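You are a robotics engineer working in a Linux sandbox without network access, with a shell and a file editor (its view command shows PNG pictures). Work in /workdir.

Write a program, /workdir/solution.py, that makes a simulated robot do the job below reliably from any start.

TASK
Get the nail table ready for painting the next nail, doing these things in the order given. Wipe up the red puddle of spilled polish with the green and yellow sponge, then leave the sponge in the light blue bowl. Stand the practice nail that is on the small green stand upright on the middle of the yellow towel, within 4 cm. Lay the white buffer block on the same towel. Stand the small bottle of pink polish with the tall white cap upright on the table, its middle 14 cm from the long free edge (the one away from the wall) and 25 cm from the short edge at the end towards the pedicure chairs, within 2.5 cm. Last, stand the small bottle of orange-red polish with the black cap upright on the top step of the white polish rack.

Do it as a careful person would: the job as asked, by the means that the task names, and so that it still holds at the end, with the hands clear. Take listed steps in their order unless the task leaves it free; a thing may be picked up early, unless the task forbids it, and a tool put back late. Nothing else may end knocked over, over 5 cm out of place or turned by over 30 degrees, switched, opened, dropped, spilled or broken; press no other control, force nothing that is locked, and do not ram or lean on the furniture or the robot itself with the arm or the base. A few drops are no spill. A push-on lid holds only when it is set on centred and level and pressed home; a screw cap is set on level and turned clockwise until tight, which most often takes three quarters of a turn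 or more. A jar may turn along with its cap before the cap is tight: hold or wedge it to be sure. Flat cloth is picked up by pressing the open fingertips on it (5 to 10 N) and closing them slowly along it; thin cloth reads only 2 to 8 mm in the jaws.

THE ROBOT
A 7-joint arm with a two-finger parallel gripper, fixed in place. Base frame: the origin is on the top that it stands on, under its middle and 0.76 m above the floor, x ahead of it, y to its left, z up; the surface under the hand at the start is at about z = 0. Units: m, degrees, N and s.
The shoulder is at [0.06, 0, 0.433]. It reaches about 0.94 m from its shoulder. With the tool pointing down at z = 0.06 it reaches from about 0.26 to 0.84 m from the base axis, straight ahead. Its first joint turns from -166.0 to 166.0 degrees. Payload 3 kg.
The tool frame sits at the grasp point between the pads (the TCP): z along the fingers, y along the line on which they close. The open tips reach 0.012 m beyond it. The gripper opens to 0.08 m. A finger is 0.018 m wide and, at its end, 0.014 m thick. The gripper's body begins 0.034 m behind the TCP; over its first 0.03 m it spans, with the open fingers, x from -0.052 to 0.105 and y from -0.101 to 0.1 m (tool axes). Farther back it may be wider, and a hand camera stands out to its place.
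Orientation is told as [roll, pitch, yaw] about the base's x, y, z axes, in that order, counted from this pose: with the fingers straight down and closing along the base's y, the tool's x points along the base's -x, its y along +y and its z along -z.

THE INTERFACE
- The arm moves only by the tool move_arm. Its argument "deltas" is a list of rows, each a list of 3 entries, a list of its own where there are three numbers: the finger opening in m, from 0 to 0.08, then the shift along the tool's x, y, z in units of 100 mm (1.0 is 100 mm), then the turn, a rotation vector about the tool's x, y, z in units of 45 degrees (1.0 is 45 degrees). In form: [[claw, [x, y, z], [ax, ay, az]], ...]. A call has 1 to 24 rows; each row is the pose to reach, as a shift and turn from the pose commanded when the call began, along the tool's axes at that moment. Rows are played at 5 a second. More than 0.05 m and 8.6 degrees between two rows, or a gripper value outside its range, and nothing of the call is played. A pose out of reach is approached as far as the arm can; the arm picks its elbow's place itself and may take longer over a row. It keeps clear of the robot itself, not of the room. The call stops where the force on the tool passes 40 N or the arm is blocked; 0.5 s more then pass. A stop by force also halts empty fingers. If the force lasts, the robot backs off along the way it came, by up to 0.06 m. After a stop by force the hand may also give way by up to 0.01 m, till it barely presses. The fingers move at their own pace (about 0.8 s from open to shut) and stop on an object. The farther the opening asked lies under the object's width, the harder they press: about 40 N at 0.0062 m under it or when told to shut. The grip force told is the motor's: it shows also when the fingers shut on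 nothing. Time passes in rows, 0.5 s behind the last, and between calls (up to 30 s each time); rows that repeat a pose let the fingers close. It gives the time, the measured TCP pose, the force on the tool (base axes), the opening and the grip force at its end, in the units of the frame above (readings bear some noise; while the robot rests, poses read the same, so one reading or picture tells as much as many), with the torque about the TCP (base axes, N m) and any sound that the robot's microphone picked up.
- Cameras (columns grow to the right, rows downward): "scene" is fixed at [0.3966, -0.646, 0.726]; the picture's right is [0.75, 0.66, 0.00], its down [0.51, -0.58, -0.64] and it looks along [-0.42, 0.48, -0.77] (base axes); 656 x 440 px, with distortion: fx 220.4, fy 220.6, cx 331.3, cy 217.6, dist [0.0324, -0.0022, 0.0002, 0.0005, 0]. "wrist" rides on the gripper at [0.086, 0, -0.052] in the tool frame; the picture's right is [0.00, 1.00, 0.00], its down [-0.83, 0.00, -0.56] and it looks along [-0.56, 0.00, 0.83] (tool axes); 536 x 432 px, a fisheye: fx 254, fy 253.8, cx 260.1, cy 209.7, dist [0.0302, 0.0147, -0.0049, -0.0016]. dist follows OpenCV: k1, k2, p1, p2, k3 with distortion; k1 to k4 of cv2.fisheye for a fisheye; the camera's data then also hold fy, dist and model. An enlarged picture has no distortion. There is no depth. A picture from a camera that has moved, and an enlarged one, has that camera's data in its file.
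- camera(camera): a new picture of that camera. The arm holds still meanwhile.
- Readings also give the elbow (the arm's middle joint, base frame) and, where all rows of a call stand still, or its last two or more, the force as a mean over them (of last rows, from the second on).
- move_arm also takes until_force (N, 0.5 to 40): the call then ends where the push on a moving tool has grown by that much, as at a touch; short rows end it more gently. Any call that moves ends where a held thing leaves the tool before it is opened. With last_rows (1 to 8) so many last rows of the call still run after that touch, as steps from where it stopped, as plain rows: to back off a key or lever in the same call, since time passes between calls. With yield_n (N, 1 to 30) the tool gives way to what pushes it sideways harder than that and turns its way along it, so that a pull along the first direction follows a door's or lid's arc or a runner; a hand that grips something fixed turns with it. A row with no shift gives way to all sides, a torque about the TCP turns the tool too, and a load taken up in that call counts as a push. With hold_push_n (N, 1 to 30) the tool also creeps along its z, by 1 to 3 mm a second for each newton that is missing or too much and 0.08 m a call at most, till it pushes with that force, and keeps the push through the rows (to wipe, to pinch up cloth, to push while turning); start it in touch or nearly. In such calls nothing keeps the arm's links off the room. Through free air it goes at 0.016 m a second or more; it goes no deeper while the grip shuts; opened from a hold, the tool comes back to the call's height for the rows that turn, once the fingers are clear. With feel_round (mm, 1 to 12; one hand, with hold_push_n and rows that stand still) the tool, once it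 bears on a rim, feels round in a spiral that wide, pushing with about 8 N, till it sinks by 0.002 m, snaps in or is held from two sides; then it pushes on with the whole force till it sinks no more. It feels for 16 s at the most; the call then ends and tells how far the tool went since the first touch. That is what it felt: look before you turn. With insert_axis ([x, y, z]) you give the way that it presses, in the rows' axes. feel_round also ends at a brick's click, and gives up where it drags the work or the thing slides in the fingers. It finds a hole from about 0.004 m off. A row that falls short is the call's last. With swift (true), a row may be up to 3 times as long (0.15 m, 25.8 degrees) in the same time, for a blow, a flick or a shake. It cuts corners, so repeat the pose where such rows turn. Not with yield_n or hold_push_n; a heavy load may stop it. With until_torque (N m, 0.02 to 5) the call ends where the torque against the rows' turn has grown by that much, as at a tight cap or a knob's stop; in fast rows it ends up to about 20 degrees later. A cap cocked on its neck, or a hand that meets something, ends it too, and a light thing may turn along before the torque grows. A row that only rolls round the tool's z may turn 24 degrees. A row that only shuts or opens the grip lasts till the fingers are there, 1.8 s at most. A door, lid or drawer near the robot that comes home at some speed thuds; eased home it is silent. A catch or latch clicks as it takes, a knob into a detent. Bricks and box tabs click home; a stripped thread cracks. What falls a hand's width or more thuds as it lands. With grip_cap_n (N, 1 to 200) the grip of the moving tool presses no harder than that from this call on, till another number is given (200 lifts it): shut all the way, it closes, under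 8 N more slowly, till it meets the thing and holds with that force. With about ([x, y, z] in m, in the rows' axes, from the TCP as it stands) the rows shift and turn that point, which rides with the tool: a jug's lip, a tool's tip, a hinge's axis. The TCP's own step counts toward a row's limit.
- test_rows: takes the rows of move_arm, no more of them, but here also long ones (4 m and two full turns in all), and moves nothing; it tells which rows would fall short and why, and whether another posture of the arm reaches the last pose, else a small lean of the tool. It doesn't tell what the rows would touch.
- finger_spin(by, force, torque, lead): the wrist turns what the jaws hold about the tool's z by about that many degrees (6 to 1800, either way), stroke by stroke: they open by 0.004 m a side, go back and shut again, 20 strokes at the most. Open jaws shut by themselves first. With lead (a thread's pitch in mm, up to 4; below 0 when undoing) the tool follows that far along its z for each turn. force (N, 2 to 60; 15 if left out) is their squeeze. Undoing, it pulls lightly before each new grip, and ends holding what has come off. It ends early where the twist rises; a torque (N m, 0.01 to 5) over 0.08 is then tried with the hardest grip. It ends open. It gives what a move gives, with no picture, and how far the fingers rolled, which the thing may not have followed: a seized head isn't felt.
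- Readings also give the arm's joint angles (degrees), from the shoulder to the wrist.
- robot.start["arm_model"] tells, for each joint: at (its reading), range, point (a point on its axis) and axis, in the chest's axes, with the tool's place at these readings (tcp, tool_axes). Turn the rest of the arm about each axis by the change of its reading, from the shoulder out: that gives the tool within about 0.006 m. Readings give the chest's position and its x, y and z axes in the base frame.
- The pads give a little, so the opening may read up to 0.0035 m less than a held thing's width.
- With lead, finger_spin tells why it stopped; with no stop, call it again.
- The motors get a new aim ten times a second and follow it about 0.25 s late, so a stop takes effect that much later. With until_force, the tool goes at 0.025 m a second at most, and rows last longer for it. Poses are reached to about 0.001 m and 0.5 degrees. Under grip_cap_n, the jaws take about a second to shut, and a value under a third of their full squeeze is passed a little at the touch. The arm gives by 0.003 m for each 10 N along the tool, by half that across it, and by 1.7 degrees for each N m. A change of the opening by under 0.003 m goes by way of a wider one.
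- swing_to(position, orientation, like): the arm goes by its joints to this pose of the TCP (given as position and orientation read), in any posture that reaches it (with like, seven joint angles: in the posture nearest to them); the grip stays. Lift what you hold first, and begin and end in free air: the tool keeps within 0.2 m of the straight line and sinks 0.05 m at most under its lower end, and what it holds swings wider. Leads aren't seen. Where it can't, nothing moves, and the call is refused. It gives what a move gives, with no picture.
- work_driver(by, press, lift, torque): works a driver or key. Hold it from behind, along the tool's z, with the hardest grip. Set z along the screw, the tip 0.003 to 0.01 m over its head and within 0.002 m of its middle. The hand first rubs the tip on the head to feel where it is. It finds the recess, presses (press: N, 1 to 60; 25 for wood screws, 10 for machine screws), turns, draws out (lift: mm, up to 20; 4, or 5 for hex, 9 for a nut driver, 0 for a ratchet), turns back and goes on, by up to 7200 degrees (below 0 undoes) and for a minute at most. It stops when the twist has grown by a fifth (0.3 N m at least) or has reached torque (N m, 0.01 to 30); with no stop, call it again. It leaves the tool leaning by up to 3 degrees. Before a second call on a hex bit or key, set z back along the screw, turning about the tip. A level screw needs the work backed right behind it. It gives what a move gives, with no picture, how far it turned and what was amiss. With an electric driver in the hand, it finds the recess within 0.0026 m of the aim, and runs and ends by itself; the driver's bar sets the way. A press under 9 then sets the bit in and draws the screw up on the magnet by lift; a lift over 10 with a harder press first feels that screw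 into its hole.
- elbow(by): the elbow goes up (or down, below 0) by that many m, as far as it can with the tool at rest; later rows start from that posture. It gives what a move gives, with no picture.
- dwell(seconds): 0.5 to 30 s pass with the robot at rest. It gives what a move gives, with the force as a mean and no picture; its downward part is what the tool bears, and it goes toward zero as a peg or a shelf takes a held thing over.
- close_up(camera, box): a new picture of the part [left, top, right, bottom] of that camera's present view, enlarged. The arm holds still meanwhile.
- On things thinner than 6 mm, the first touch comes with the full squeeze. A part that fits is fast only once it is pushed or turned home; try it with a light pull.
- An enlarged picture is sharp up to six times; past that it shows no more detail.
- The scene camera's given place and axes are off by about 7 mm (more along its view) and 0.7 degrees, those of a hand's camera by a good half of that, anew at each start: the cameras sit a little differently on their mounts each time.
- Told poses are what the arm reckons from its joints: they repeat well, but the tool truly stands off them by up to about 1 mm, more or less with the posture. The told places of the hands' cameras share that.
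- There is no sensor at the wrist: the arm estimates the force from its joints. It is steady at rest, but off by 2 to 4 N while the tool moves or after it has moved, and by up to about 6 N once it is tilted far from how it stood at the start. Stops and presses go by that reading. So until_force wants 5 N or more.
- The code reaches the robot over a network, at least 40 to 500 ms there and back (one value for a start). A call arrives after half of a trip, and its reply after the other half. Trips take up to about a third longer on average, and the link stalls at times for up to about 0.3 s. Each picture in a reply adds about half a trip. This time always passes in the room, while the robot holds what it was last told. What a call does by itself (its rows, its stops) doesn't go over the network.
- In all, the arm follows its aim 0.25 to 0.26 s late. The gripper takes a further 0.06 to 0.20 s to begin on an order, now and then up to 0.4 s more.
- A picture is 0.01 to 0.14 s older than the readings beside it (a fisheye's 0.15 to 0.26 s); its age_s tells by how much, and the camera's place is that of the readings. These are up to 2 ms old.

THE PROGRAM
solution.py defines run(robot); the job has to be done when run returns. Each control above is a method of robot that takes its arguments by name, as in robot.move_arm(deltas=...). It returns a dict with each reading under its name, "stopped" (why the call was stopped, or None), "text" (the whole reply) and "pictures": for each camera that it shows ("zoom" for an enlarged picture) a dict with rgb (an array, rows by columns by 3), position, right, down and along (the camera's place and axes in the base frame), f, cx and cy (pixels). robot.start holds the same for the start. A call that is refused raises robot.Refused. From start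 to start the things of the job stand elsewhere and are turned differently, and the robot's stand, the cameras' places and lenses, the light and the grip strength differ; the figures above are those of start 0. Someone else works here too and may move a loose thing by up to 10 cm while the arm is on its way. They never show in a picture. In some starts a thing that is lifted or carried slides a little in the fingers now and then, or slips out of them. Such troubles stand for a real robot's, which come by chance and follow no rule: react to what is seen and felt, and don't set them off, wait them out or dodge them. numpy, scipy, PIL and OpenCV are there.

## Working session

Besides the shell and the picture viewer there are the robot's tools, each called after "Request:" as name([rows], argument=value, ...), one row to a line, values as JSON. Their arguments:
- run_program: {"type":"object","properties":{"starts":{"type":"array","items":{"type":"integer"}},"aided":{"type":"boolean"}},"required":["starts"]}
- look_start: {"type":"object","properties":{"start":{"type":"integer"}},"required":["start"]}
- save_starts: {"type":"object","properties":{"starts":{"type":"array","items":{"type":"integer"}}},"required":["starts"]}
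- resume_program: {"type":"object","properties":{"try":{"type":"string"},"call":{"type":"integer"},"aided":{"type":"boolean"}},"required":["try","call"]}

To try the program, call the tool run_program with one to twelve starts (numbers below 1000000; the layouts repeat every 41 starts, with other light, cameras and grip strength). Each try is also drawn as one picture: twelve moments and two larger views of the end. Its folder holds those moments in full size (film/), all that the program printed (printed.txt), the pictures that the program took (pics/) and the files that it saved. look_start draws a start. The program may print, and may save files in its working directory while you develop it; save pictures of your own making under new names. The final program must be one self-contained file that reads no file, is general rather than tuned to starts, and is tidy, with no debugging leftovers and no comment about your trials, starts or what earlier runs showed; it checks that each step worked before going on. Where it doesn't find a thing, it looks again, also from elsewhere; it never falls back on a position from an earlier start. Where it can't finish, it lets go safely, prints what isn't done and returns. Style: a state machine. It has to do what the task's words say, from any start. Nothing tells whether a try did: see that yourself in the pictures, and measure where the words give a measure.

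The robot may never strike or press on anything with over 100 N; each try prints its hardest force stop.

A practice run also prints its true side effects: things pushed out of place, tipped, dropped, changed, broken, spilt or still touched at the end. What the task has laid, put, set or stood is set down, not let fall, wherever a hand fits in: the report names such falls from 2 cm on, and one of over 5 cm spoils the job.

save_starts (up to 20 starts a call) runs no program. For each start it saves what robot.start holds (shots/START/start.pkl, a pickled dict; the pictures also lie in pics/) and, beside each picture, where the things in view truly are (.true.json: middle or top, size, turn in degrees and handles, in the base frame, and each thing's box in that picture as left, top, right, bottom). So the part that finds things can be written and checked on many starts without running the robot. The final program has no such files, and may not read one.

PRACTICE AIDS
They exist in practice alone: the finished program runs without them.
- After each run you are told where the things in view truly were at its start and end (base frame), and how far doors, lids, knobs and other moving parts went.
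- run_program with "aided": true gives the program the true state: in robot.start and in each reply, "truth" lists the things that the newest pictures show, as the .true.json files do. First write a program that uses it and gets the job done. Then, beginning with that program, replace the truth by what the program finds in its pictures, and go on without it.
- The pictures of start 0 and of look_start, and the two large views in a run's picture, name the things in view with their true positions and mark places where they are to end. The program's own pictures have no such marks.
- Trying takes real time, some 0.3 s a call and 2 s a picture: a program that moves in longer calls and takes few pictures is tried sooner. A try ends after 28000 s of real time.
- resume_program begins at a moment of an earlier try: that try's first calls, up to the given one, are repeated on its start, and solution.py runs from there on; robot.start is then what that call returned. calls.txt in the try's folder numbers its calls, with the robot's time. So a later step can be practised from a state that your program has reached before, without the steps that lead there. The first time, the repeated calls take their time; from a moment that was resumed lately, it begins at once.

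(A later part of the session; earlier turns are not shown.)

```bash
cd /workdir; sed -n 290,600p src/g_job.py
```

```text
                 + 15 * np.linalg.norm(spots - self.arm.pose.p, axis=1))
        best = np.repeat(costs.argsort()[:25], 12)
        stances = level_pose(*spots[best].T, np.resize(YAWS[::3], len(best)))
        return Site(stances, self.chore.opening(), self.chore.thing.bulk, preference=costs[best])

    def is_in_place(self, chore, slack=0.0):
        thing, pose = chore.thing, self.scene.poses[chore.thing]
        base = self.scene.table if chore.base is None else self.scene.poses[chore.base]
        x, y, z = base.local(pose.p)
        if not pose.is_upright:
            return False
        if thing is BUFFER:
            return abs(base.local(pose.apply(thing.points))[:, :2]).max() < 0.132 + slack
        if thing is PINK:
            return np.hypot(x - PINK_PLACE[0], y - PINK_PLACE[1]) < 0.012 + slack
        if thing is CORAL:
            return abs(x) < 0.014 + slack and abs(y) < 0.145 and z > TOP_STEP / 2
        return np.hypot(x, y) < (0.025 if thing is SPONGE else 0.035) + slack

    # ---- how things are taken

    def plan_approach(self):
        """Chooses a grip that suits the place where the thing is and, if it can be, those where it goes."""
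        thing = self.chore.thing
        self.scene.furnish(thing)
        grips, costs = self.chore.grips()
        sites = [self.place_site()] + ([self.wipe_site()] if self.must_wipe else [])
        onward = np.sum([self.planner.site_costs(site, grips, self.arm.pose).min(0) for site in sites], axis=0)
        if onward.min() >= BLOCKED:
            raise Trouble(f'the hand has no room where the {thing.name} goes')
        costs = costs + np.minimum(onward - onward.min(), REGRIP)
        for play, trim in ((0.02, 0.0), (0.011, 0.0), (0.011, 0.012), (0.011, 0.024), (0.011, 0.036)):
            self.scene.furnish(thing, trim)
            options = list(self.ways_to_grip(grips, costs, onward > onward.min() + REGRIP, play))
            if thing in (SPONGE, BUFFER) and self.drags < 3 and min(option.cost for option in options) > DRAG:
                options += self.ways_to_drag(grips, costs)
            best = min(options, key=lambda option: option.cost)
            if best.cost < BLOCKED:
                return best
        raise Trouble(f'the hand has no room to take the {thing.name}')

    def ways_to_grip(self, grips, grip_costs, must_regrip, play):
        thing = self.chore.thing
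        pose = self.scene.poses[thing]
        if pose.is_upright:
            stances = pose @ level_pose(0, 0, 0, YAWS if thing.is_round else YAWS[::18])
        else:
            stances = pose.shifted(0.003 * UP) @ level_pose(0, 0, 0, YAWS[::18])
        for skew in np.radians(self.chore.skews):
            site = Site(stances, self.chore.opening(skew, play), thing.bulk, skew=skew)
            costs = self.planner.site_costs(site, grips, self.arm.pose) + grip_costs + 8 * min(abs(skew), 0.7)
            stance, grip = np.unravel_index(costs.argmin(), costs.shape)
            yield Approach(costs.min(), site.tools(grips)[stance, grip], site.gap, grips[grip], must_regrip[grip])

    def ways_to_drag(self, grips, grip_costs):
        """Straight slides over bare table to the places where the thing is easiest to take."""
        thing, now = self.chore.thing, self.arm.pose
        pose = self.scene.poses[thing]
        shifts = np.vstack([turn('z', YAWS[::2]) @ [distance, 0, 0] for distance in (0.035, 0.06, 0.09, 0.13)])
        room = np.array([self.scene.room.clearance(stack([pose.shifted(share * shift) for shift in shifts]), thing.bulk)
                         for share in np.linspace(0, 1, 9)])
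        free = (room.min(0) >= min(room[0, 0], 0.008)) & (room[-1] >= 0.008)
        shifts = shifts[free & is_on_table(self.scene.table, pose.p + shifts, 0.06)]
        if pose.p[2] > 0 or not len(shifts):
            return
        ends = (stack([pose.shifted(shift) for shift in shifts])[:, None] @ level_pose(0, 0, 0, YAWS[::18])).flat()
        costs = self.planner.site_costs(Site(ends, self.chore.opening(), thing.bulk), grips, now) + grip_costs
        costs = costs.reshape(len(shifts), -1).min(1) + 30 * np.linalg.norm(shifts, axis=1) + DRAG
        presses, press_costs = self.chore.presses()
        for cost, shift in zip(np.sort(costs)[:6], shifts[costs.argsort()]):
            sweep = [share * shift @ pose.R - 0.008 * UP for share in (0, 0.25, 0.5, 0.75, 1)]
            efforts = self.planner.site_costs(Site(pose[None], 0.0, NO_POINTS, sweep), presses, now)[0] + press_costs
            yield Approach(cost + efforts.min(), pose @ presses[efforts.argmin()], 0.0, shift=shift)

    def aim(self):
        """Looks at the thing under the hand and sets the goal true on it. Tells whether it is about where it was."""
        thing, view = self.chore.thing, self.look()
        before = self.scene.poses[thing]
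        self.scene.notice_moves(view, but=thing)
        if not self.scene.locate(thing, [view], before):
            raise Trouble(f'the {thing.name} is not seen under the hand')
        after = self.scene.poses[thing]
        self.goal = after @ before.inverse() @ self.goal
        return np.linalg.norm(after.apply(thing.points) - before.apply(thing.points), axis=1).max() < 0.008

    # ---- the states

    def survey(self):
        """Finds the table, calibrates the camera, finds the things and maps the rest."""
        arm, views = self.arm, []
        azimuth, radius, _, twist, tilt = to_station(arm.pose)
        arm.move_to(from_station([azimuth, min(radius, 0.38), 0.38, twist, tilt]), 0.04)
        for azimuth in (65, 5, -55):
            lookout = from_station([[np.radians(azimuth), 0.27, 0.42, 0.0, np.radians(22)]])
            arm.swing(lookout[0], self.linkage.solve(lookout)[0][0])
            views.append(self.look())
        self.lens.find_tint(views)
        self.lens.calibrate(views)
        self.settle(guess_table(views))
        for _ in range(2):
            views += self.look_all_round()
            self.lens.calibrate(views)
            self.settle(fit_table(views, self.scene.table))
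            missing = [thing.name for thing in THINGS if not self.scene.locate(thing, views)]
            if not missing:
                break
        else:
            raise Trouble('not found: ' + ', '.join(missing))
        self.scene.slot = find_slot(views, self.scene.poses[RACK])
        self.spill = self.scene.puddle = find_puddle(views, self.scene.chart)
        self.scene.map_clutter(views)
        return State.REACH

    def settle(self, table):
        self.scene = Scene(table)
        self.planner = Planner(self.linkage, self.scene.room)

    def search(self):
        """Looks for the chore's thing: round where it was last, then all over the table."""
        thing = self.chore.thing
        if self.look_for(thing, 0.25) or self.scene.locate(thing, self.look_all_round(), may_have_fallen=True):
            return State.REACH
        raise Trouble(f'the {thing.name} is not found')

    def reach(self):
        """Brings the hand down over the thing, and looks twice on the way whether it is still there."""
        for _ in range(4):
            self.approach = self.plan_approach()
            self.goal, self.opening = self.approach.goal, self.approach.opening
            self.travel(backed_off(self.goal, HOVER))
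            if self.aim():
                self.arm.claw = self.opening
                self.arm.move_to(backed_off(self.goal, 0.042), 0.02)
                if self.aim():
                    return State.GRIP if self.approach.shift is None else State.DRAG
                self.back_off(0.04)
        raise Trouble(f'the {self.chore.thing.name} is seen at a new place each time')

    def drag(self):
        """Presses the fingertips on the thing and slides it to where the hand has room to take it."""
        arm, thing, shift = self.arm, self.chore.thing, self.approach.shift
        self.drags += 1
        self.touch_down()
        has_slid = arm.move_to(arm.pose.shifted(shift - 0.001 * UP), 0.008)
        self.scene.poses[thing] = self.scene.poses[thing].shifted((arm.pose.p - self.goal.p) * [1, 1, 0])
        if not has_slid:
            self.shun(self.goal, f'the {thing.name} did not slide all the way ({arm.stopped})')
        self.back_off()
        arm.set_fingers(self.chore.opening())
        return State.REACH if self.scene.locate(thing, [self.look()], self.scene.poses[thing]) else State.SEARCH

    def grip(self):
        arm = self.arm
        arm.move_to(self.goal, 0.005, until_force=7)
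        if arm.pose.distance_to(self.goal) > 0.004:
            self.shun(self.goal, f'the hand did not get down ({arm.stopped})')
        arm.set_fingers(0.0, grip_cap_n=self.chore.force)
        if not self.is_holding():
            raise Trouble(f'the fingers read {arm.gap:.3f} m on the {self.chore.thing.name}')
        self.held = self.approach.hold
        self.back_off()
        self.check_hold()
        return State.PUT_ASIDE if self.approach.must_regrip else State.WIPE if self.must_wipe else State.CARRY

    def put_aside(self):
        """Sets the thing down where the hand can take it in any way."""
        self.bring_to(self.spare_site())
        self.touch_down()
        self.let_go()
        return State.REACH

    def wipe(self):
        """Rubs the sponge to and fro over what is red, in lanes."""
        stance = self.bring_to(self.wipe_site())
        across = stance.local(self.scene.chart.points[self.spill])[:, 1]
        side = np.clip(np.ptp(across) / 2 - 0.018, 0.004, 0.02)
        self.touch_down()
        middle = self.arm.pose.shifted(-0.003 * UP)
        shifts = [(0.0, 0.0, 0.0)]
        for lane in (0.0, side, -side):
            shifts += [(along * STROKE / 2, lane, 0.0) for along in (1, 2, 1, 0, -1, -2, -1, 0) * 2]
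        shifts = (np.array(shifts + [(0.0, 0.0, 0.0)]) + np.r_[0, across.min() + np.ptp(across) / 2, 0]) @ stance.R.T
        rubbed = self.arm.play(stack([middle.shifted(shift) for shift in shifts]))
        self.check_hold()
        if not rubbed:
            self.shun(self.goal, f'the wiping was stopped ({self.arm.stopped})')
        self.wipes += 1
        self.back_off()
        return State.CHECK_WIPE

    def check_wipe(self):
        chart, puddle = self.scene.chart, self.scene.puddle
        views = []
        while len(views) < 3:
            views.append(self.look_at(chart.points[puddle].mean(0), views, 0.24))
            if np.any([view.sample(view.valid, chart.points[puddle]) for view in views], 0).mean() > 0.98:
                break
        red = (share_seen(views, ('reddish',), chart.points) > 0.5) & chart.grown(puddle, 0.008)
        is_clean = red.sum() < 0.04 * puddle.sum()
        if not is_clean and self.wipes < 4:
            self.spill = red
            return State.WIPE
        if red.sum() > 0.15 * puddle.sum():
            raise Trouble('the puddle does not come off')
        self.spill = np.zeros_like(red)
        return State.CARRY

    def carry(self):
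        """Brings the thing over its place and looks whether what it goes on is still there."""
        base = self.chore.base
        for _ in range(3):
            self.bring_to(self.place_site())
            if base is None or self.is_unmoved(base):
                return State.SET_DOWN
            if not self.look_for(base, 0.14, 0.35):
                raise Trouble(f'the {base.name} is not found')
        raise Trouble(f'the {base.name} is seen at a new place each time')

    def is_unmoved(self, thing):
        """Looks at a thing that is partly in sight."""
        pose, views = self.scene.poses[thing], [self.look()]
        seen = refine(thing, pose, views)
        before, after = agreement(thing, pose, views), agreement(thing, seen, views)
        return after > 0.5 and (after - before < 0.08 or seen.distance_to(pose) < 0.008)

    def set_down(self):
        self.touch_down()
        self.let_go()
        return State.CHECK_PLACE

    def check_place(self):
        thing = self.chore.thing
        is_seen = self.scene.locate(thing, [self.look()], self.scene.poses[thing], 0.05)
        if not (is_seen and self.is_in_place(self.chore) or self.look_for(thing, 0.1) and self.is_in_place(self.chore)):
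            raise Trouble(f'the {thing.name} is not at its place')
        self.chores.pop(0)
        self.setbacks = self.drags = 0
        return State.REACH if self.chores else State.REVIEW

    def review(self):
        """Looks at all that was set down. From a thing that has left its place on, the chores are done anew."""
        for index, chore in reversed(list(enumerate(CHORES[:-1]))):
            if not (self.look_for(chore.thing, 0.14) and self.is_in_place(chore, 0.005)):
                self.chores = list(CHORES[index:])
        return State.SEARCH if self.chores else State.WITHDRAW

    def recover(self):
        """Gets the hand clear, and goes on with the thing in it or looks for the thing."""
        if self.spill is None:
            return State.SURVEY
        if self.held is not None and not self.is_holding():
            self.scene.poses[self.chore.thing] = self.scene.at_rest(self.arm.pose @ self.held.inverse())
            self.held = None
        if self.held is None:
            self.arm.set_fingers(max(self.opening, self.arm.gap))
        self.back_off(np.clip(0.16 - self.arm.pose.p[2], 0.01, HOVER))
        if self.held is None:
            return State.SEARCH if self.chores else State.REVIEW
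        if self.approach.must_regrip or self.setbacks % 3 == 0:
            return State.PUT_ASIDE
        return State.WIPE if self.must_wipe else State.CARRY

    def give_up(self):
        """Sets a held thing down: on bare table if the hand gets there, else where it is."""
        if self.held is not None and self.is_holding():
            try:
                self.put_aside()
            except (Trouble, self.robot.Refused):
                self.arm.move_to(self.arm.pose.shifted((0.015 - self.arm.pose.p[2]) * UP), 0.005, until_force=5)
                self.let_go()
        self.held = None
        return State.WITHDRAW

    def withdraw(self):
        if self.scene is not None:
            azimuth, _, _, twist, _ = to_station(self.arm.pose)
            self.travel(from_station([azimuth, 0.38, 0.32, np.clip(twist, -3.0, 1.4), 0.0]))
        return State.DONE


def run(robot):
    Job(robot).run()
```

```bash
cd /workdir; cat src/b_view.py src/c_table.py
```

```text
# ---------------------------------------------------------------------------------------------------- pictures

def within(value, low, high):
    return (value > low) & (value < high)


# Colour classes by redness a, yellowness b and brightness v: logarithms, counted from the bare table top.
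COLOURS = {
    'table': lambda a, b, v: within(a, -0.035, 0.045) & within(b, -0.045, 0.075) & (v > -1.0),
    'white': lambda a, b, v: within(a, -0.068, 0.02) & within(b, -0.165, -0.058) & (v > -0.85),
    'wall': lambda a, b, v: within(a, -0.135, -0.072) & within(b, -0.25, -0.14) & (v > -0.9),
    'floor': lambda a, b, v: within(a, 0.11, 0.25) & within(b, 0.1, 0.32) & (v > -1.0),
    'yellow': lambda a, b, v: within(a, -0.02, 0.2) & (b > 0.17) & (b > 2 * a) & (v > -1.2),
    'green': lambda a, b, v: (a < -0.2) & within(b, -0.17, 0.25) & (v < -0.25),
    'blue': lambda a, b, v: within(a, -0.3, -0.115) & within(b, -0.32, -0.12) & (v > -0.8),
    'pink': lambda a, b, v: (a > 0.24) & within(b, -0.2, 0.03),
    'orange': lambda a, b, v: within(a, 0.28, 0.8) & (b > 0.38 * a) & (v > -1.3),
    'red': lambda a, b, v: (a > 0.5) & within(b, 0.1 * a, 0.55 * a),
    'reddish': lambda a, b, v: a > 0.14,
    'black': lambda a, b, v: (abs(a) < 0.2) & (v < -0.85),
}


def log_colours(rgb):
    r, g, b = np.log(cv2.GaussianBlur(rgb.astype(np.float32), (0, 0), 0.8) + 4).transpose(2, 0, 1)
    return r - g, (r + g) / 2 - b, (r + g + b) / 3


class Lens:
    """The hand camera: its fisheye, how it sits off its told place, and the table's tint as it shows it."""
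    RIM = 1.08

    def __init__(self, picture):
        self.f = np.array([picture['f'], picture.get('fy', picture['f'])])
        self.centre = np.array([picture['cx'], picture['cy']])
        self.dist = np.r_[picture['dist'][::-1], 1.0]
        self.shape = picture['rgb'].shape[:2]
        self.rays = self.to_rays(np.dstack(np.meshgrid(np.arange(self.shape[1]), np.arange(self.shape[0]))))
        self.error = np.zeros(6)
        self.tint = None

    def to_rays(self, pixels):
        flat = (pixels - self.centre) / self.f
        radius = np.linalg.norm(flat, axis=-1, keepdims=True) + 1e-9
        angle = radius
        for _ in range(6):
            angle = radius / np.polyval(self.dist, angle ** 2)
        return np.concatenate([flat / radius * np.sin(angle), np.cos(angle)], -1)

    def to_pixels(self, points):
        radius = np.hypot(points[..., 0], points[..., 1]) + 1e-9
        angle = np.minimum(np.arctan2(radius, points[..., 2]), 1.4)
        return points[..., :2] * (angle * np.polyval(self.dist, angle ** 2) / radius)[..., None] * self.f + self.centre

    def correction(self, error=None):
        error = self.error if error is None else error
        return Pose(error[:3], Rotation.from_rotvec(error[3:]).as_matrix())

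    def calibrate(self, views):
        """Finds the mounting error that makes the views agree on where the table's paint spots are."""
        spots = [view.spot_rays() for view in views]
        owner = np.repeat(np.arange(len(views)), [len(rays) for rays in spots])
        stiffness = np.repeat([0.004, 0.007], 3) ** -2.0

        def on_table(error):
            cameras = [view.told @ self.correction(error) for view in views]
            return np.vstack([meet_level(c.p, rays @ c.R.T, 0.0)[:, :2] for c, rays in zip(cameras, spots)])

        for spread in np.geomspace(0.012, 0.0015, 30):
            places = on_table(self.error)
            slopes = np.dstack([(on_table(self.error + step) - places) / 1e-4 for step in 1e-4 * np.eye(6)])
            pairs = cKDTree(places).query_pairs(3 * spread, output_type='ndarray')
            i, j = pairs[owner[pairs[:, 0]] != owner[pairs[:, 1]]].T
            gaps, slopes = places[i] - places[j], slopes[i] - slopes[j]
            weights = np.exp(-0.5 * (gaps ** 2).sum(1) / spread ** 2) / spread ** 2 / len(views)
            self.error = self.error - np.linalg.solve(
                np.einsum('n,nai,naj->ij', weights, slopes, slopes) + np.diag(stiffness),
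                np.einsum('n,nai,na->i', weights, slopes, gaps) + stiffness * self.error)

    def find_tint(self, views):
        """The table's tint is the commonest one among the bright things seen ahead of the robot."""
        tints = []
        for view in views:
            ground = view.ground()
            near = view.valid & (np.hypot(ground[..., 0], ground[..., 1]) < 0.55) & (ground[..., 0] > 0)
            near &= view.v > np.median(view.v[near]) - 0.3
            tints.append(np.c_[view.a[near], view.b[near]])
        tints = np.vstack(tints)
        counts, a, b = np.histogram2d(*tints.T, np.arange(-0.5, 0.7, 0.01))
        i, j = np.unravel_index(ndimage.gaussian_filter(counts, 1.5).argmax(), counts.shape)
        self.tint = np.median(tints[(abs(tints - [a[i], b[j]]) < 0.04).all(1)], axis=0)


def meet_level(origin, rays, height):
    """Where rays meet a level plane; those that don't point down end far away."""
    return origin + rays * ((height - origin[2]) / np.minimum(rays[..., 2:], -0.02))


class View:
    """One picture of the hand camera. Screens are the (frame, box) pairs that stand in the way, like the hand."""

    def __init__(self, picture, lens, screens):
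        self.lens = lens
        axes = np.array([picture['right'], picture['down'], picture['along']]).T
        self.told = Pose(np.array(picture['position'], float), Rotation.from_matrix(axes).as_matrix())
        self.green = np.ascontiguousarray(picture['rgb'][..., 1])
        self.a, self.b, self.v = log_colours(picture['rgb'])
        self.valid = (lens.rays[..., 2] > np.cos(Lens.RIM)) & ~self.hidden_by(screens)
        self.exposure = None
        self.masks = {}

    @property
    def camera(self):
        return self.told @ self.lens.correction()

    def hidden_by(self, screens):
        hidden = np.zeros(self.lens.rays[::2, ::2].shape[:2], bool)
        for frame, (low, high) in screens:
            camera = frame.inverse() @ self.camera
            rays = self.lens.rays[::2, ::2] @ camera.R.T + 1e-9
            near, far = (np.subtract(low, 0.003) - camera.p) / rays, (np.add(high, 0.003) - camera.p) / rays
            hidden |= np.minimum(near, far).max(-1).clip(0) < np.maximum(near, far).min(-1)
        return cv2.resize(hidden.astype(np.uint8), self.lens.shape[::-1], interpolation=cv2.INTER_NEAREST) > 0

    def project(self, points):
        return self.lens.to_pixels(self.camera.local(points))

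    def ground(self, height=0.0):
        """For each pixel, where it meets the level plane at this height."""
        camera = self.camera
        return meet_level(camera.p, self.lens.rays @ camera.R.T, height)

    def sample(self, image, points):
        """The image's values where these points show; zero outside the picture."""
        pixels = np.rint(self.project(points)).astype(np.int32) + 1
        padded = np.pad(image, 1)
        return padded[pixels[..., 1].clip(0, padded.shape[0] - 1), pixels[..., 0].clip(0, padded.shape[1] - 1)]

    def mask(self, colour):
        if colour not in self.masks:
            a, b = self.a - self.lens.tint[0], self.b - self.lens.tint[1]
            if self.exposure is None:
                plain = self.valid & (abs(a - 0.03) < 0.08) & within(b, -0.14, 0.4)
                self.exposure = np.percentile(self.v[plain if plain.any() else self.valid], 60)
            self.masks[colour] = COLOURS[colour](a, b, self.v - self.exposure) & self.valid
        return self.masks[colour]

    def blobs(self, colour, least=12):
        """The connected patches of a colour, each as its pixels' rows and columns."""
        mask = cv2.morphologyEx(self.mask(colour).astype(np.uint8), cv2.MORPH_OPEN, np.ones((2, 2), np.uint8))
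        labels, _ = ndimage.label(mask)
        return [patch for patch in ndimage.value_indices(labels, ignore_value=0).values() if len(patch[0]) >= least]

    def spot_rays(self):
        """Rays, in the camera's axes, to small dark spots on a plain ground."""
        sharp = cv2.GaussianBlur(self.green.astype(np.float32), (0, 0), 0.8)
        depth = np.log(cv2.medianBlur(self.green, 13) + 5.0) - np.log(sharp + 5)
        _, _, stats, _ = cv2.connectedComponentsWithStats((depth > 0.09).astype(np.uint8))
        valid, spots = np.pad(self.valid, 4), []
        for x, y, width, height, area in stats[1:]:
            if area < 3 or max(width, height) > 14 or not valid[y:y + height + 8, x:x + width + 8].all():
                continue
            patch = depth[y - 4:y + height + 4, x - 4:x + width + 4]
            if abs(np.r_[patch[0], patch[-1], patch[:, 0], patch[:, -1]]).max() < 0.07:
                row, column = ndimage.center_of_mass(np.maximum(patch - 0.3 * patch.max(), 0))
                spots.append((x - 4 + column, y - 4 + row))
        return self.lens.to_rays(np.reshape(spots, (-1, 2)))


# ---------------------------------------------------------------------------------------------- finding things

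class Outline:
    """Compares a thing's drawn parts with the colours of one view, in a window round a first guess."""

    def __init__(self, view, thing, guess, slack=0.02):
        self.thing = thing if guess.is_upright else thing.fallen
        self.lens, self.camera = view.lens, view.camera
        points = guess.apply(thing.points)
        pixels = view.project(points)
        margin = 4 + slack * self.lens.f[0] / np.linalg.norm(points.mean(0) - self.camera.p)
        size = np.array(self.lens.shape[::-1])
        self.origin = (pixels.min(0) - margin).clip(0, size - 2).astype(int)
        end = (pixels.max(0) + margin).clip(self.origin + 2, size).astype(int)
        window = np.s_[self.origin[1]:end[1], self.origin[0]:end[0]]
        self.in_sight = view.sample(view.valid, points).mean()
        self.valid = view.valid[window]
        self.seen = {colour: view.mask(colour)[window] for colour, _ in self.thing.parts if colour}
        self.bare = (view.mask('table') | view.mask('wall'))[window]
        self.loss = 0.4 * self.valid + 0.6 * self.bare
        self.gain = {colour: cv2.GaussianBlur(np.where(seen, 1, -self.loss).astype(np.float32), (0, 0), 1.0)
                     for colour, seen in self.seen.items()}
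        self.gain[None] = 0.5 * self.gain[thing.main_colour].clip(0)
        self.area = sum(cover.sum() for cover in self.draw(guess).values()) + 1.0

    def draw(self, pose):
        """How much of each pixel each colour covers; later parts hide earlier ones."""
        in_camera = self.camera.inverse() @ pose
        covers = {colour: np.zeros(self.valid.shape, np.uint8) for colour, _ in self.thing.parts}
        for colour, points in self.thing.parts:
            pixels = self.lens.to_pixels(in_camera.apply(points)) - self.origin
            hull = cv2.convexHull(np.rint(pixels * 16).astype(np.int32))
            for other, cover in covers.items():
                cv2.fillConvexPoly(cover, hull, 255 * (other == colour), cv2.LINE_AA, 4)
        return {colour: cover / np.float32(255) for colour, cover in covers.items()}

    def fitness(self, pose):
        return sum(np.vdot(cover, self.gain[colour]) for colour, cover in self.draw(pose).items()) / self.area

    def likeness(self, pose):
        """The overlap, from 0 to 1, of the drawn parts with their colours, marked down for colour round them."""
        covers, hits, misses = self.draw(pose), 0, 0
        outside = sum(covers.values()) < 0.5
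        for colour, seen in self.seen.items():
            drawn = covers[colour] > 0.5
            reach = 3 + 2 * int(0.25 * np.sqrt(drawn.sum()))
            near = cv2.dilate(drawn.astype(np.uint8), np.ones((reach, reach), np.uint8)) > 0
            hits += (drawn & seen).sum()
            misses += self.loss[drawn & ~seen].sum() + (near & seen & outside).sum()
        return hits / (hits + misses + 1)

    def see_through(self, pose):
        """The share of the coloured parts through which bare table or wall shows."""
        drawn = sum(cover for colour, cover in self.draw(pose).items() if colour) > 0.9
        return (drawn & self.bare).sum() / (drawn.sum() + 1)


def best_pose(outlines, pose_of, steps):
    """The pose, of those that pose_of makes from some numbers near zero, that fits the outlines best."""
    def misfit(x):
        pose = pose_of(x * steps)
        return -sum(outline.fitness(pose) for outline in outlines)

    x = np.zeros(len(steps))
    for size in (1.0, 0.4):
        simplex = x + size * np.vstack([np.zeros(len(steps)), np.eye(len(steps))])
        x = minimize(misfit, x, method='Nelder-Mead',
                     options={'initial_simplex': simplex, 'xatol': 0.04, 'fatol': 1.0, 'maxfev': 40 * len(steps)}).x
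    return pose_of(x * steps)


def outlines_of(thing, pose, views, slack):
    outlines = [Outline(view, thing, pose, slack) for view in views]
    least = max([0.1] + [outline.in_sight / 2 for outline in outlines])
    return [outline for outline in outlines if outline.in_sight > least]


def nail_yaw(foot, views):
    """The way that the red nail points on its round stand."""
    spread = np.zeros((2, 2))
    for view in views:
        points = (view.ground(foot[2] + NAIL.size[2])[view.mask('reddish')] - foot)[:, :2]
        points = points[np.linalg.norm(points, axis=1) < 0.019]
        if len(points) > 20:
            spread += len(points) * np.cov(points.T)
    return np.arctan2(2 * spread[0, 1], spread[0, 0] - spread[1, 1]) / 2


def refine(thing, guess, views):
    """Slides and turns a guess on its level till it fits the views."""
    step = max(0.004, 0.04 * thing.size.max())
    outlines = sorted(outlines_of(thing, guess, views, 5 * step), key=lambda o: -o.in_sight * o.likeness(guess))[:3]
    if guess.is_upright and (thing.is_round or thing is NAIL):
        pose = best_pose(outlines, lambda x: guess.shifted(np.r_[x, 0]), np.array([step, step]))
        return level_pose(*pose.p, nail_yaw(pose.p, views)) if thing is NAIL else pose
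    return best_pose(outlines, lambda x: Pose(guess.p + np.r_[x[:2], 0], turn('z', x[2]) @ guess.R),
                     np.array([step, step, 0.12]))


def agreement(thing, pose, views):
    """The likeness in the better half of the views that have the pose in sight, less what shows through."""
    outlines = outlines_of(thing, pose, views, 0.01)
    if not outlines:
        return 0.0
    scores = sorted((outline.likeness(pose) for outline in outlines), reverse=True)
    return np.mean(scores[:len(scores) // 2 + 1]) - np.mean([outline.see_through(pose) for outline in outlines])


def guesses(thing, view):
    """First guesses at a standing thing's pose, from the patches of its main colour that are about its size."""
    points = np.vstack([points for colour, points in thing.parts if colour == thing.main_colour])
    middle, size = (points.min(0) + points.max(0)) / 2, np.ptp(points, axis=0)
    length, width = max(size[:2]), min(size[:2])
    ground = view.ground(middle[2])[..., :2]
    for patch in view.blobs(thing.main_colour):
        (x, y), sides, angle = cv2.minAreaRect(ground[patch].astype(np.float32))
        if 0.6 * length < max(sides) < 1.3 * length + 1.5 * size[2] and min(sides) > 0.35 * width:
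            yaw = np.radians(angle + 90 * ((sides[1] > sides[0]) != (size[1] > size[0])))
            for half in (0, np.pi) if abs(middle[0]) > 0.01 else (0,):
                yield level_pose(x, y, 0.0, yaw + half) @ level_pose(-middle[0], -middle[1])


def find(thing, views, candidates, may_have_fallen):
    """The pose near one of the candidates that fits the views best, and how well they agree with it."""
    def score(pose):
        return agreement(thing, pose, views)

    leaders = []
    for guess in sorted(candidates, key=score, reverse=True):
        if len(leaders) < 4 and all(guess.distance_to(other) > 0.02 for other in leaders):
            leaders.append(refine(thing, guess, views))
    if may_have_fallen and thing.fallen:
        on_side = level_pose(0, 0, BOTTLE_RADIUS, YAWS[::2]) @ Pose(np.array([-0.015, 0, 0]), turn('y', np.pi / 2))
        leaders += [refine(thing, max(on_side.shifted(pose.p), key=score), views) for pose in leaders]
    return max(((pose, score(pose)) for pose in leaders), key=lambda found: found[1], default=(None, 0.0))


# --------------------------------------------------------------------------------------------------- the table
# The table's frame has its origin at the corner of the long free edge and the end by the pedicure chairs, which
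# is the left end as one faces the wall. Its x points to the wall and its y to the left: the table lies at y < 0.

def level_grid(xs, ys, z=0.0):
    return np.dstack(np.meshgrid(xs, ys, [z], indexing='ij'))


def share_seen(views, colours, points):
    """For each point, the share of the views with it in sight that show one of these colours there."""
    hits = sum(view.sample(np.any([view.mask(c) for c in colours], 0), points).astype(float) for view in views)
    return hits / np.maximum(sum(view.sample(view.valid, points).astype(float) for view in views), 1)


def guess_table(views):
    """The table's frame, roughly: where a top of its size covers most table and least floor, and meets the wall."""
    cell, half = 0.01, 150
    ticks = cell * np.arange(-half, half + 1)
    top, floor, wall = (share_seen(views, colours, level_grid(ticks, ticks))
                        for colours in (('table', 'yellow'), ('floor',), ('wall',)))
    depth, length = round(TABLE_DEPTH / cell), round(TABLE_LENGTH / cell)
    fits = []
    for degrees in range(0, 360, 2):
        spin = cv2.getRotationMatrix2D((half, half), -degrees, 1.0)
        inside, behind = (cv2.warpAffine(image, spin, top.shape) for image in (top - floor - wall, wall - floor))
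        score = cv2.boxFilter(inside, -1, (length, depth), anchor=(length - 1, 0), normalize=False)
        score[:-depth] += cv2.boxFilter(behind, -1, (length, 15), anchor=(length - 1, 0), normalize=False)[depth:]
        i, j = np.unravel_index(score.argmax(), score.shape)
        fits.append((score[i, j], degrees, ticks[i], ticks[j]))
    score, degrees, x, y = max(fits)
    if score < 0.2 * depth * length:
        raise Trouble('the table is not in sight')
    return level_pose(0, 0, 0, np.radians(degrees)) @ level_pose(x, y)


def table_edge(views, frame, along, place):
    """Offset and slope of the step from table to no table; place(along, outward) gives table coordinates."""
    outward = np.arange(-0.15, 0.15, 0.002)
    points = np.dstack(np.broadcast_arrays(*place(along[:, None], outward), 0.0))
    share = share_seen(views, ('table', 'yellow'), frame.apply(points))
    step = ndimage.correlate1d(share, np.r_[np.ones(10), -np.ones(10)] / 10, mode='nearest')
    clear = step.max(1) > 0.5
    along, across = along[clear], outward[step.argmax(1)][clear] - 0.001
    lines = [np.polyfit(along[[i, j]], across[[i, j]], 1)
             for i, j in itertools.combinations(range(0, len(along), 4), 2) if along[j] - along[i] > 0.1]
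    lines = [line for line in lines if abs(line[0]) < 0.08]
    if not lines:
        raise Trouble("the table's edge is not in sight")
    on_line = max((abs(np.polyval(line, along) - across) < 0.004 for line in lines), key=np.sum)
    return np.polyfit(along[on_line], across[on_line], 1)[::-1]


def fit_table(views, frame):
    """Sets a rough frame of the table true on the free edge and on the end."""
    for _ in range(2):
        offset, slope = table_edge(views, frame, np.arange(-TABLE_LENGTH, 0, 0.01), lambda along, out: (-out, along))
        frame = frame @ level_pose(-offset, 0, 0, np.arctan(slope))
    offset, slope = table_edge(views, frame, np.arange(0.02, TABLE_DEPTH - 0.1, 0.005), lambda *place: place)
    return frame @ level_pose(0, offset + slope * TABLE_DEPTH / 3)


def is_on_table(frame, points, margin=0.0):
    x, y, _ = np.moveaxis(frame.local(points), -1, 0)
    return within(x, margin, TABLE_DEPTH - margin) & within(-y, margin, TABLE_LENGTH - margin)


class Chart:
    """A grid of cells over the table, for maps of what lies and stands on it."""
    CELL = 0.004
    TALLEST = 0.22          # taken for the height of what no view shows

    def __init__(self, table):
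        self.table = table
        self.frame = table @ level_pose(-0.3, -TABLE_LENGTH - 0.1)
        self.points = self.frame.apply(level_grid(np.arange(0, TABLE_DEPTH + 0.31, self.CELL),
                                                  np.arange(0, TABLE_LENGTH + 0.2, self.CELL)))
        self.shape = self.points.shape[:2]
        self.on_table = is_on_table(table, self.points)

    def cells(self, points):
        cells = np.rint(self.frame.local(points)[..., :2] / self.CELL).astype(np.int32)
        return cells[..., 0].clip(0, self.shape[0] - 1), cells[..., 1].clip(0, self.shape[1] - 1)

    def grown(self, cover, margin):
        size = 2 * round(margin / self.CELL) + 1
        return cv2.dilate(cover.astype(np.uint8), cv2.getStructuringElement(cv2.MORPH_ELLIPSE, (size, size))) > 0

    def footprint(self, points, margin=0.0):
        """The cells under the convex hull of some points."""
        hull = cv2.convexHull(np.rint(self.frame.local(points)[:, 1::-1] / self.CELL * 16).astype(np.int32))
        return self.grown(cv2.fillConvexPoly(np.zeros(self.shape, np.uint8), hull, 1, cv2.LINE_8, 4), margin)

    def background(self, view, flat):
        """The pixels that show the bare table, the wall, the floor or the flat things at these cells."""
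        ground = view.ground()
        on_table, behind = is_on_table(self.table, ground, -0.01), self.table.local(ground)[..., 0] > TABLE_DEPTH
        clear = (on_table & view.mask('table') | behind & view.mask('wall')
                 | ~on_table & ~behind & view.mask('floor')
                 | flat[self.cells(ground)] & (view.mask('yellow') | view.mask('reddish')))
        return cv2.erode(clear.astype(np.uint8), np.ones((3, 3), np.uint8)) > 0

    def carve(self, views, flat):
        """Heights of what stands on the table: each column ends where the views show a gap in it."""
        backgrounds = [self.background(view, flat) for view in views]
        heights = np.zeros(self.shape, np.float32)
        growing = is_on_table(self.table, self.points, 0.02) & ~self.footprint(box_corners(*PLATE), 0.012)
        for z in np.arange(0.008, self.TALLEST, 0.008):
            points = self.points[growing] + z * UP
            empty = np.any([view.sample(clear, points) for view, clear in zip(views, backgrounds)], 0)
            heights[growing] = np.where(empty, heights[growing], z)
            growing &= heights > z - 0.02
        heights = cv2.morphologyEx(heights, cv2.MORPH_OPEN, np.ones((3, 3), np.uint8))
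        return heights * self.grown(heights > 0.015, 0.008)


def find_puddle(views, chart):
    """The cells of the largest flat red patch on the table."""
    labels, count = ndimage.label((share_seen(views, ('red',), chart.points) > 0.6) & chart.on_table)
    areas = np.bincount(labels.ravel(), minlength=2)[1:] * chart.CELL ** 2
    if areas.max() < 0.0008:
        raise Trouble('the puddle is not in sight')
    return labels == 1 + areas.argmax()


def find_slot(views, rack):
    """From where to where along the rack its top step is free."""
    along = np.arange(-0.16, 0.161, 0.004)
    above_step = np.stack(np.meshgrid(along, [-0.008, 0.0, 0.008], TOP_STEP + np.arange(0.008, 0.07, 0.008),
                                      indexing='ij'), -1)[..., [1, 0, 2]]
    clear = share_seen(views, ('white', 'wall', 'table'), rack.apply(above_step)).mean((1, 2))
    labels, count = ndimage.label(clear > 0.75 * clear.max())
    free = along[labels == 1 + np.bincount(labels)[1:].argmax()]
    if np.ptp(free) < 0.05:
        raise Trouble("no free place is in sight on the rack's top step")
    return free[0], free[-1]
```

```bash
cd /workdir; cat dev/rec.py dev/build.sh dev/ed.py dev/lg dev/replay.py dev/t12.py dev/probe.py; ls runs
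```

```text
# ======== practice wrapper ========
import pickle, traceback, resource
np.set_printoptions(precision=4, suppress=True, linewidth=220)
TRUE = {'sponge': 'sponge', 'bowl': 'soak bowl', 'practice nail': 'practice nail on the green stand', 'buffer block': 'white buffer block', 'pink polish': 'pink polish', 'orange-red polish': 'coral polish', 'towel': 'yellow hand towel', 'polish rack': 'top step of the polish rack'}
_log = None; _truth = {}
def log(*a): print(*a, file=_log, flush=True)
def fmt(t): s = to_station(t); return f'p={t.p.round(3)} az={np.degrees(s[0]):.0f} r={s[1]:.2f} tw={np.degrees(s[3]):.0f} tilt={np.degrees(s[4]):.0f}'
class Rec:
    def __init__(s, robot, f):
        s.r = robot; s.f = f; s.start = robot.start; s.Refused = robot.Refused; s.n = 0; s.shut = False; s.h = None; s.p = None; s.put('start', {}, robot.start)
    def put(s, name, kw, d):
        if s.f: pickle.dump((name, kw, d), s.f); s.f.flush()
        if 'deltas' in kw: s.shut = kw['deltas'][-1][0] == 0; s.h = s.h if s.shut else None
        if isinstance(d, dict): s.p = d.get('position', s.p)
        for t in d.get('truth', []) if isinstance(d, dict) else []:
            o = _truth.get(t['name']); c = lambda t: np.array(t.get('centre') or t.get('top'))
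            if o and 'pictures' in d and np.linalg.norm(c(o) - c(t)) > 0.006 and 'cap' not in t['name'] and 'swab' not in t['name'] and not (s.shut and c(t)[2] > 0 and np.linalg.norm(c(t) - d.get('position', s.p)) < 0.06): log('      truth:', t['name'], c(o), '->', c(t), 'tilt', t.get('tilt'))
            _truth[t['name']] = t
            if s.shut and 'orientation' in d and t['name'] in TRUE.values() and t['name'] not in ('soak bowl', 'yellow hand towel') and np.linalg.norm(c(t) - d['position']) < 0.06:
                tool = Pose(np.array(d['position']), Rotation.from_euler('xyz', d['orientation'], degrees=True).as_matrix() @ TOOL_DOWN)
                h = np.r_[1000 * tool.local(c(t)), t.get('tilt') or 0]
                if s.h is None or abs(h - s.h).max() > 2.5: log('      inhand', h.round(0)); s.h = h
    def __getattr__(s, name):
        def call(**kw):
            s.n += 1
            if s.n > 520: log('CALL CAP'); raise SystemExit
            try: d = getattr(s.r, name)(**kw)
            except s.Refused as e:
                s.put(name, kw, str(e)); log(f'   {s.n} {name} REFUSED', e); raise
            if 'position' in d:
                o = {k: v for k, v in kw.items() if k not in ('deltas', 'position', 'orientation', 'like')}
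                log(f"   {s.n} {name[:5]} {len(kw.get('deltas', []))} t={d['time_s']:.0f} p={np.array(d['position'])} F={np.round(d['ft_force'], 1)} gap={d['finger_gap']:.4f} q={np.round(d['joint angles']).astype(int)} {o or ''} {d['stopped'] or ''}")
            else: log(f'   {s.n} {name}')
            s.put(name, kw, d)
            return d
        return call
def _wrap(cls, name, after):
    f = getattr(cls, name)
    def g(self, *a, **k):
        r = f(self, *a, **k); after(self, r, *a, **k); return r
    setattr(cls, name, g)
_find = find
def find(thing, views, *a, **k):
    pose, sc = _find(thing, views, *a, **k); t = _truth.get(TRUE[thing.name])
    err = '' if t is None or pose is None else (1000 * (pose.p[:2] - (t.get('centre') or t['top'])[:2])).round(1)
    log(f'  find {thing.name} n={len(views)} score={sc:.2f}', None if pose is None else f'{pose.p.round(3)} yaw={np.degrees(pose.yaw):.0f} up={pose.R[2,2]:.2f}', 'err', err, '' if t is None or pose is None or 'yaw' not in t else f"tyaw={t['yaw']:.0f}")
    return pose, sc
for _s in State:
    if _s is not State.DONE:
        def _mk(f, n):
            def g(self):
                log(f'{n} [{self.chores[0].thing.name if self.chores else ""}] cpu={time.process_time():.0f}')
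                try: return f(self)
                except Exception as e: log('!!!', repr(e)); raise
            return g
        setattr(Job, _s.name.lower(), _mk(getattr(Job, _s.name.lower()), _s.name))
_wrap(Job, 'plan_approach', lambda s, r: log('  plan', fmt(r.goal), f'cost={r.cost:.0f}', 'hold', r.hold and r.hold.p, 'open', round(r.opening, 3), 'REGRIP' * int(r.must_regrip), '' if r.shift is None else f'DRAG {r.shift}', 'clear', s.scene.room.clearance(r.goal[None], hand_points(r.opening))))
_wrap(Job, 'choose', lambda s, r, site, *a: log('  chosen', fmt(r[0] @ r[1]), 'clear', s.scene.room.clearance((r[0] @ r[1])[None], hand_points(site.gap))))
_wrap(Planner, 'path', lambda s, r, a, q, b, pts, ld: r and log(f'  path n={len(r)} top={max(x[0].p[2] for x in r):.2f} cost={s.way_cost(np.vstack([q] + [x[1] for x in r]), pts, ld):.1f}'))
_wrap(Lens, 'calibrate', lambda s, r, v: log('  cal', (s.error * 1000).round(1)))
def run(robot, record=True):
    global _log
    _log = open('log.txt' if record else '/workdir/dev/replay.txt', 'w')
    job = Job(Rec(robot, open('rec.pkl', 'wb') if record else None))
    try: job.run()
    except (Exception, SystemExit): log(traceback.format_exc()); print('CRASH')
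    log('END cpu', time.process_time(), 'mem', resource.getrusage(0).ru_maxrss >> 10)
    return job
#!/bin/bash
# usage: build.sh [dbg]
cd /workdir; cat src/*.py > dev/sol.py
if [ "$1" = dbg ]; then cat dev/sol.py dev/rec.py > solution.py; elif [ "$1" = final ]; then cp dev/sol.py solution.py; fi
def sub(f,a,b,n=1):
    f='/workdir/src/'+f if '/' not in f else f
    s=open(f).read(); assert s.count(a)>=1,(f,a[:80]); open(f,'w').write(s.replace(a,b) if n==0 else s.replace(a,b,n))
def between(f,a,b,new):
    """replace from the start of a up to (not including) b; b=None -> to the end"""
    f='/workdir/src/'+f if '/' not in f else f
    s=open(f).read(); i=s.index(a); j=len(s) if b is None else s.index(b,i+1); open(f,'w').write(s[:i]+new+s[j:])
#!/bin/bash
# lg folder pattern nlines [nth]
grep -m${4:-1} -A$3 "$2" /workdir/runs/$1/log.txt | tail -n $(($3+1)) | sed 's/move_//; s/ cpu=.*//; s/  */ /g; s/; the commanded.*//; s/stopped in row/STOP/; s/the force on the tool changed.*//' | cut -c1-170
"""replay(folder): runs the current source against the recorded replies; stops where the calls differ."""
import sys,pickle,os; sys.path.insert(0,'/workdir/dev')
exec(open('/workdir/dev/sol.py').read()+open('/workdir/dev/rec.py').read(),globals())
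from mont import mont
time.sleep=lambda s:None
def records(folder):
    f=open(folder+'/rec.pkl','rb'); out=[]
    while True:
        try: out.append(pickle.load(f))
        except Exception: return out
class End(BaseException): pass
class Fake:
    class Refused(Exception): pass
    def __init__(s,recs,upto): s.recs=recs; s.start=recs[0][2]; s.i=0; s.upto=upto or len(recs)-1
    def __getattr__(s,name):
        def call(**kw):
            s.i+=1
            if s.i>s.upto or s.recs[s.i][0]!=name: raise End(f'call {s.i}: {name} vs {s.recs[min(s.i,len(s.recs)-1)][0]}')
            d=s.recs[s.i][2]
            if isinstance(d,str): raise s.Refused(d)
            return d
        return call
def replay(folder,upto=None):
    global _log
    _log=open('/workdir/dev/replay.txt','w'); job=Job(Rec(Fake(records(folder),upto),None))
    job.seen=[]; look=job.look
    def l(): v=look(); v.n=job.robot.n; v.rgb=job.robot.r.recs[job.robot.r.i][2]['pictures']['wrist']['rgb']; job.seen.append(v); return v
    job.look=l
    try: job.run()
    except End as e: print('end:',e)
    return job

def overlay(v,items=(),colours=()):
    im=v.rgb[...,::-1].copy(); im[~v.valid]=im[~v.valid]*.6
    for c,col in zip(colours,((255,0,255),(0,255,0),(255,128,0),(0,0,255))): im[v.mask(c)]=im[v.mask(c)]*.4+np.array(col)*.6
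    for th,pose in items:
        for _,pts in th.parts: cv2.polylines(im,[cv2.convexHull(np.rint(v.project(pose.apply(pts))).astype(np.int32))],True,(0,0,0),1)
    cv2.putText(im,str(v.n),(5,20),0,.7,(0,255,255),2); return im
"""plans all 41 layouts from the truth, with the clutter of a surveyed one"""
from t7 import *
import replay as R, json, glob; R.__dict__['_log']=open('/dev/null','w')
def truth(s):
    T={}
    for f in glob.glob(f'shots/{s}/pics/*.true.json'):
        d=json.load(open(f))
        for t in d if isinstance(d,list) else d['things']: T[t['name']]=t
    return T
def tf(T): t=T['nail table']; return level_pose(*t['top'][:2],0,np.radians(t['yaw']))
if not os.path.exists('dev/ref.pkl'):
    j=surveyed('runs/013_start9'); k=surveyed('runs/013_start14'); sc=j.scene; A=tf(truth(9)).inverse()
    cl=np.minimum(sc.clutter,ndimage.grey_dilation(k.scene.clutter,5))
    pickle.dump((cl,sc.puddle,sc.slot,[(x.p,x.R) for x in (A@sc.table,A@sc.poses[RACK],A@sc.poses[TOWEL],A@sc.poses[PINK],A@sc.poses[CORAL])],records('runs/013_start9')[:1]),open('dev/ref.pkl','wb'))
cl,pud,slot,rel,recs=pickle.load(open('dev/ref.pkl','rb'))
def make(s):
    T=truth(s); F=tf(T); job=Job(Fake(recs,None)); P=[F@Pose(*x) for x in rel]; job.settle(P[0]); sc=job.scene
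    sc.clutter=cl.copy(); sc.is_mapped=True; sc.slot=slot; job.spill=sc.puddle=pud
    sc.poses={RACK:P[1],TOWEL:P[2],PINK:P[3],CORAL:P[4]}
    for th in (SPONGE,BOWL,NAIL,BUFFER):
        t=T[TRUE[th.name]]
        if 'yaw' in t: y=np.radians(t['yaw'])
        else: c=np.array(t['corners'])[:,:2]; e=max([c[1]-c[0],c[2]-c[1]],key=np.linalg.norm); y=np.arctan2(e[1],e[0])
        sc.poses[th]=level_pose(*t['centre'][:2],0,y); sc.clutter[sc.chart.footprint(sc.poses[th].apply(th.points),.012)]=0
    job.arm.pose=from_station([0,.5,.27,0,0]); job.arm.joints=job.linkage.solve(job.arm.pose[None])[0][0]; job.arm.gap=.06
    def swing(p,q): job.arm.pose,job.arm.joints=p,q; return True
    job.arm.swing=swing; job.check_hold=lambda:None
    return job
def plan(job,verbose):
    sc=job.scene; out=[]
    while job.chores:
        th=job.chore.thing; o=th.name[:2]; odd=False
        try:
            for k in range(4):
                job.arm.gap=.05; a=job.plan_approach(); c=sc.room.clearance(a.goal[None],hand_points(a.opening))[0]
                o+=f' {f2(a.goal)} op={a.opening:.3f} c={c:.3f} ${a.cost:.0f}'; odd|=c<.006
                job.travel(backed_off(a.goal,HOVER))
                if a.shift is not None:
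                    o+=f' DRAG{a.shift[:2].round(2)}'; odd=True; sc.poses[th]=sc.poses[th].shifted(a.shift); job.drags+=1; continue
                job.held=a.hold; job.arm.gap=job.chore.size[1]
                if not a.must_regrip: break
                odd=True; sc.poses[th]=job.bring_to(job.spare_site()); job.held=None; o+=f' ASIDE{sc.poses[th].p[:2].round(2)}'
            if job.must_wipe:
                job.bring_to(job.wipe_site()); job.look=lambda:None; job.look_at(sc.chart.points[sc.puddle].mean(0),[],.24)
            sc.poses[th]=job.bring_to(job.place_site())
        except Trouble as e: o+=' !!! '+str(e); odd=True
        if odd or verbose: out.append(o)
        job.chores.pop(0); job.spill=job.spill*False; job.held=None; job.drags=0
    return out
if __name__=='__main__':
    for s in map(int,sys.argv[1:]):
        t0=time.time(); o=plan(make(s),False); o and print(s,f'{time.time()-t0:.0f}s',' | '.join(o),flush=True)

import pickle
def run(robot):
    arm=Arm(robot); link=Linkage(robot.start); rng=np.random.default_rng(1); out=[]
    def clear(t,pts): H=t.apply(pts); return min(box_distance(H,*b).min() for b in STAND_BOXES)
    for side,az in (('front',0),('right',-70),('left',80)):
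        look=from_station([[np.radians(az),.36,.3,0,0]]); arm.swing(look[0],link.solve(look)[0][0])
        n=0
        for _ in range(3000):
            if n>=(130 if side!='left' else 60): break
            gap=rng.choice([.04,.08]); pts=hand_points(gap)
            z=rng.choice([.02,.025,.04,.058,.09]); tilt=np.radians(rng.choice([-40,-30,-20,-10,0,0,0,10,20,30,40,50])); yaw=rng.uniform(-np.pi,np.pi)
            if side=='front': p=np.array([.4,rng.uniform(-.15,.23),z]); d=np.array([-1.,0,0])
            elif side=='right': p=np.array([rng.uniform(0,.18),-.4,z]); d=np.array([0,1.,0])
            else: p=np.array([rng.uniform(-.03,.18),.48,z]); d=np.array([0,-1.,0])
            t=Pose(p,tool_axes(yaw,tilt))
            for k in range(80):
                if clear(t,pts)<.06: break
                t=t.shifted(.005*d)
            else: continue
            way=stack([t.shifted(.004*k*d) for k in range(18)])
            q,ok=link.solve(way[[0,17]])
            if not ok.all() or link.strain(q).max()>6 or abs(to_station(t)[3])>3.3: continue
            s0,s1=to_station(arm.pose),to_station(t.shifted(.12*UP-.05*d))
            lead=from_station(np.linspace(s0,s1,5)[1:])
            arm.claw=float(gap)
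            rows=arm.rows(stack([lead,way]))
            try: r=robot.test_rows(deltas=rows)
            except robot.Refused as e: out.append((side,gap,way.p,way.R,'REFUSED '+str(e))); n+=1; continue
            out.append((side,gap,way.p,way.R,r['text'])); n+=1
    pickle.dump(out,open('probe.pkl','wb')); print(list(r.keys()))
002_start1
005_start0
006_start0
007_start0
008_start0
009_start14
009_start16
009_start17
009_start20
009_start3
009_start35
009_start4
009_start9
010_start0
010_start14
010_start20
010_start3
010_start35
010_start4
011_start0
011_start20
011_start4
012_start0
012_start14
012_start16
012_start17
012_start20
012_start35
012_start5
012_start9
013_start14
013_start17
013_start20
013_start9
014_start14
015_start14
015_start15
015_start16
015_start24
015_start25
015_start27
015_start33
015_start35
```

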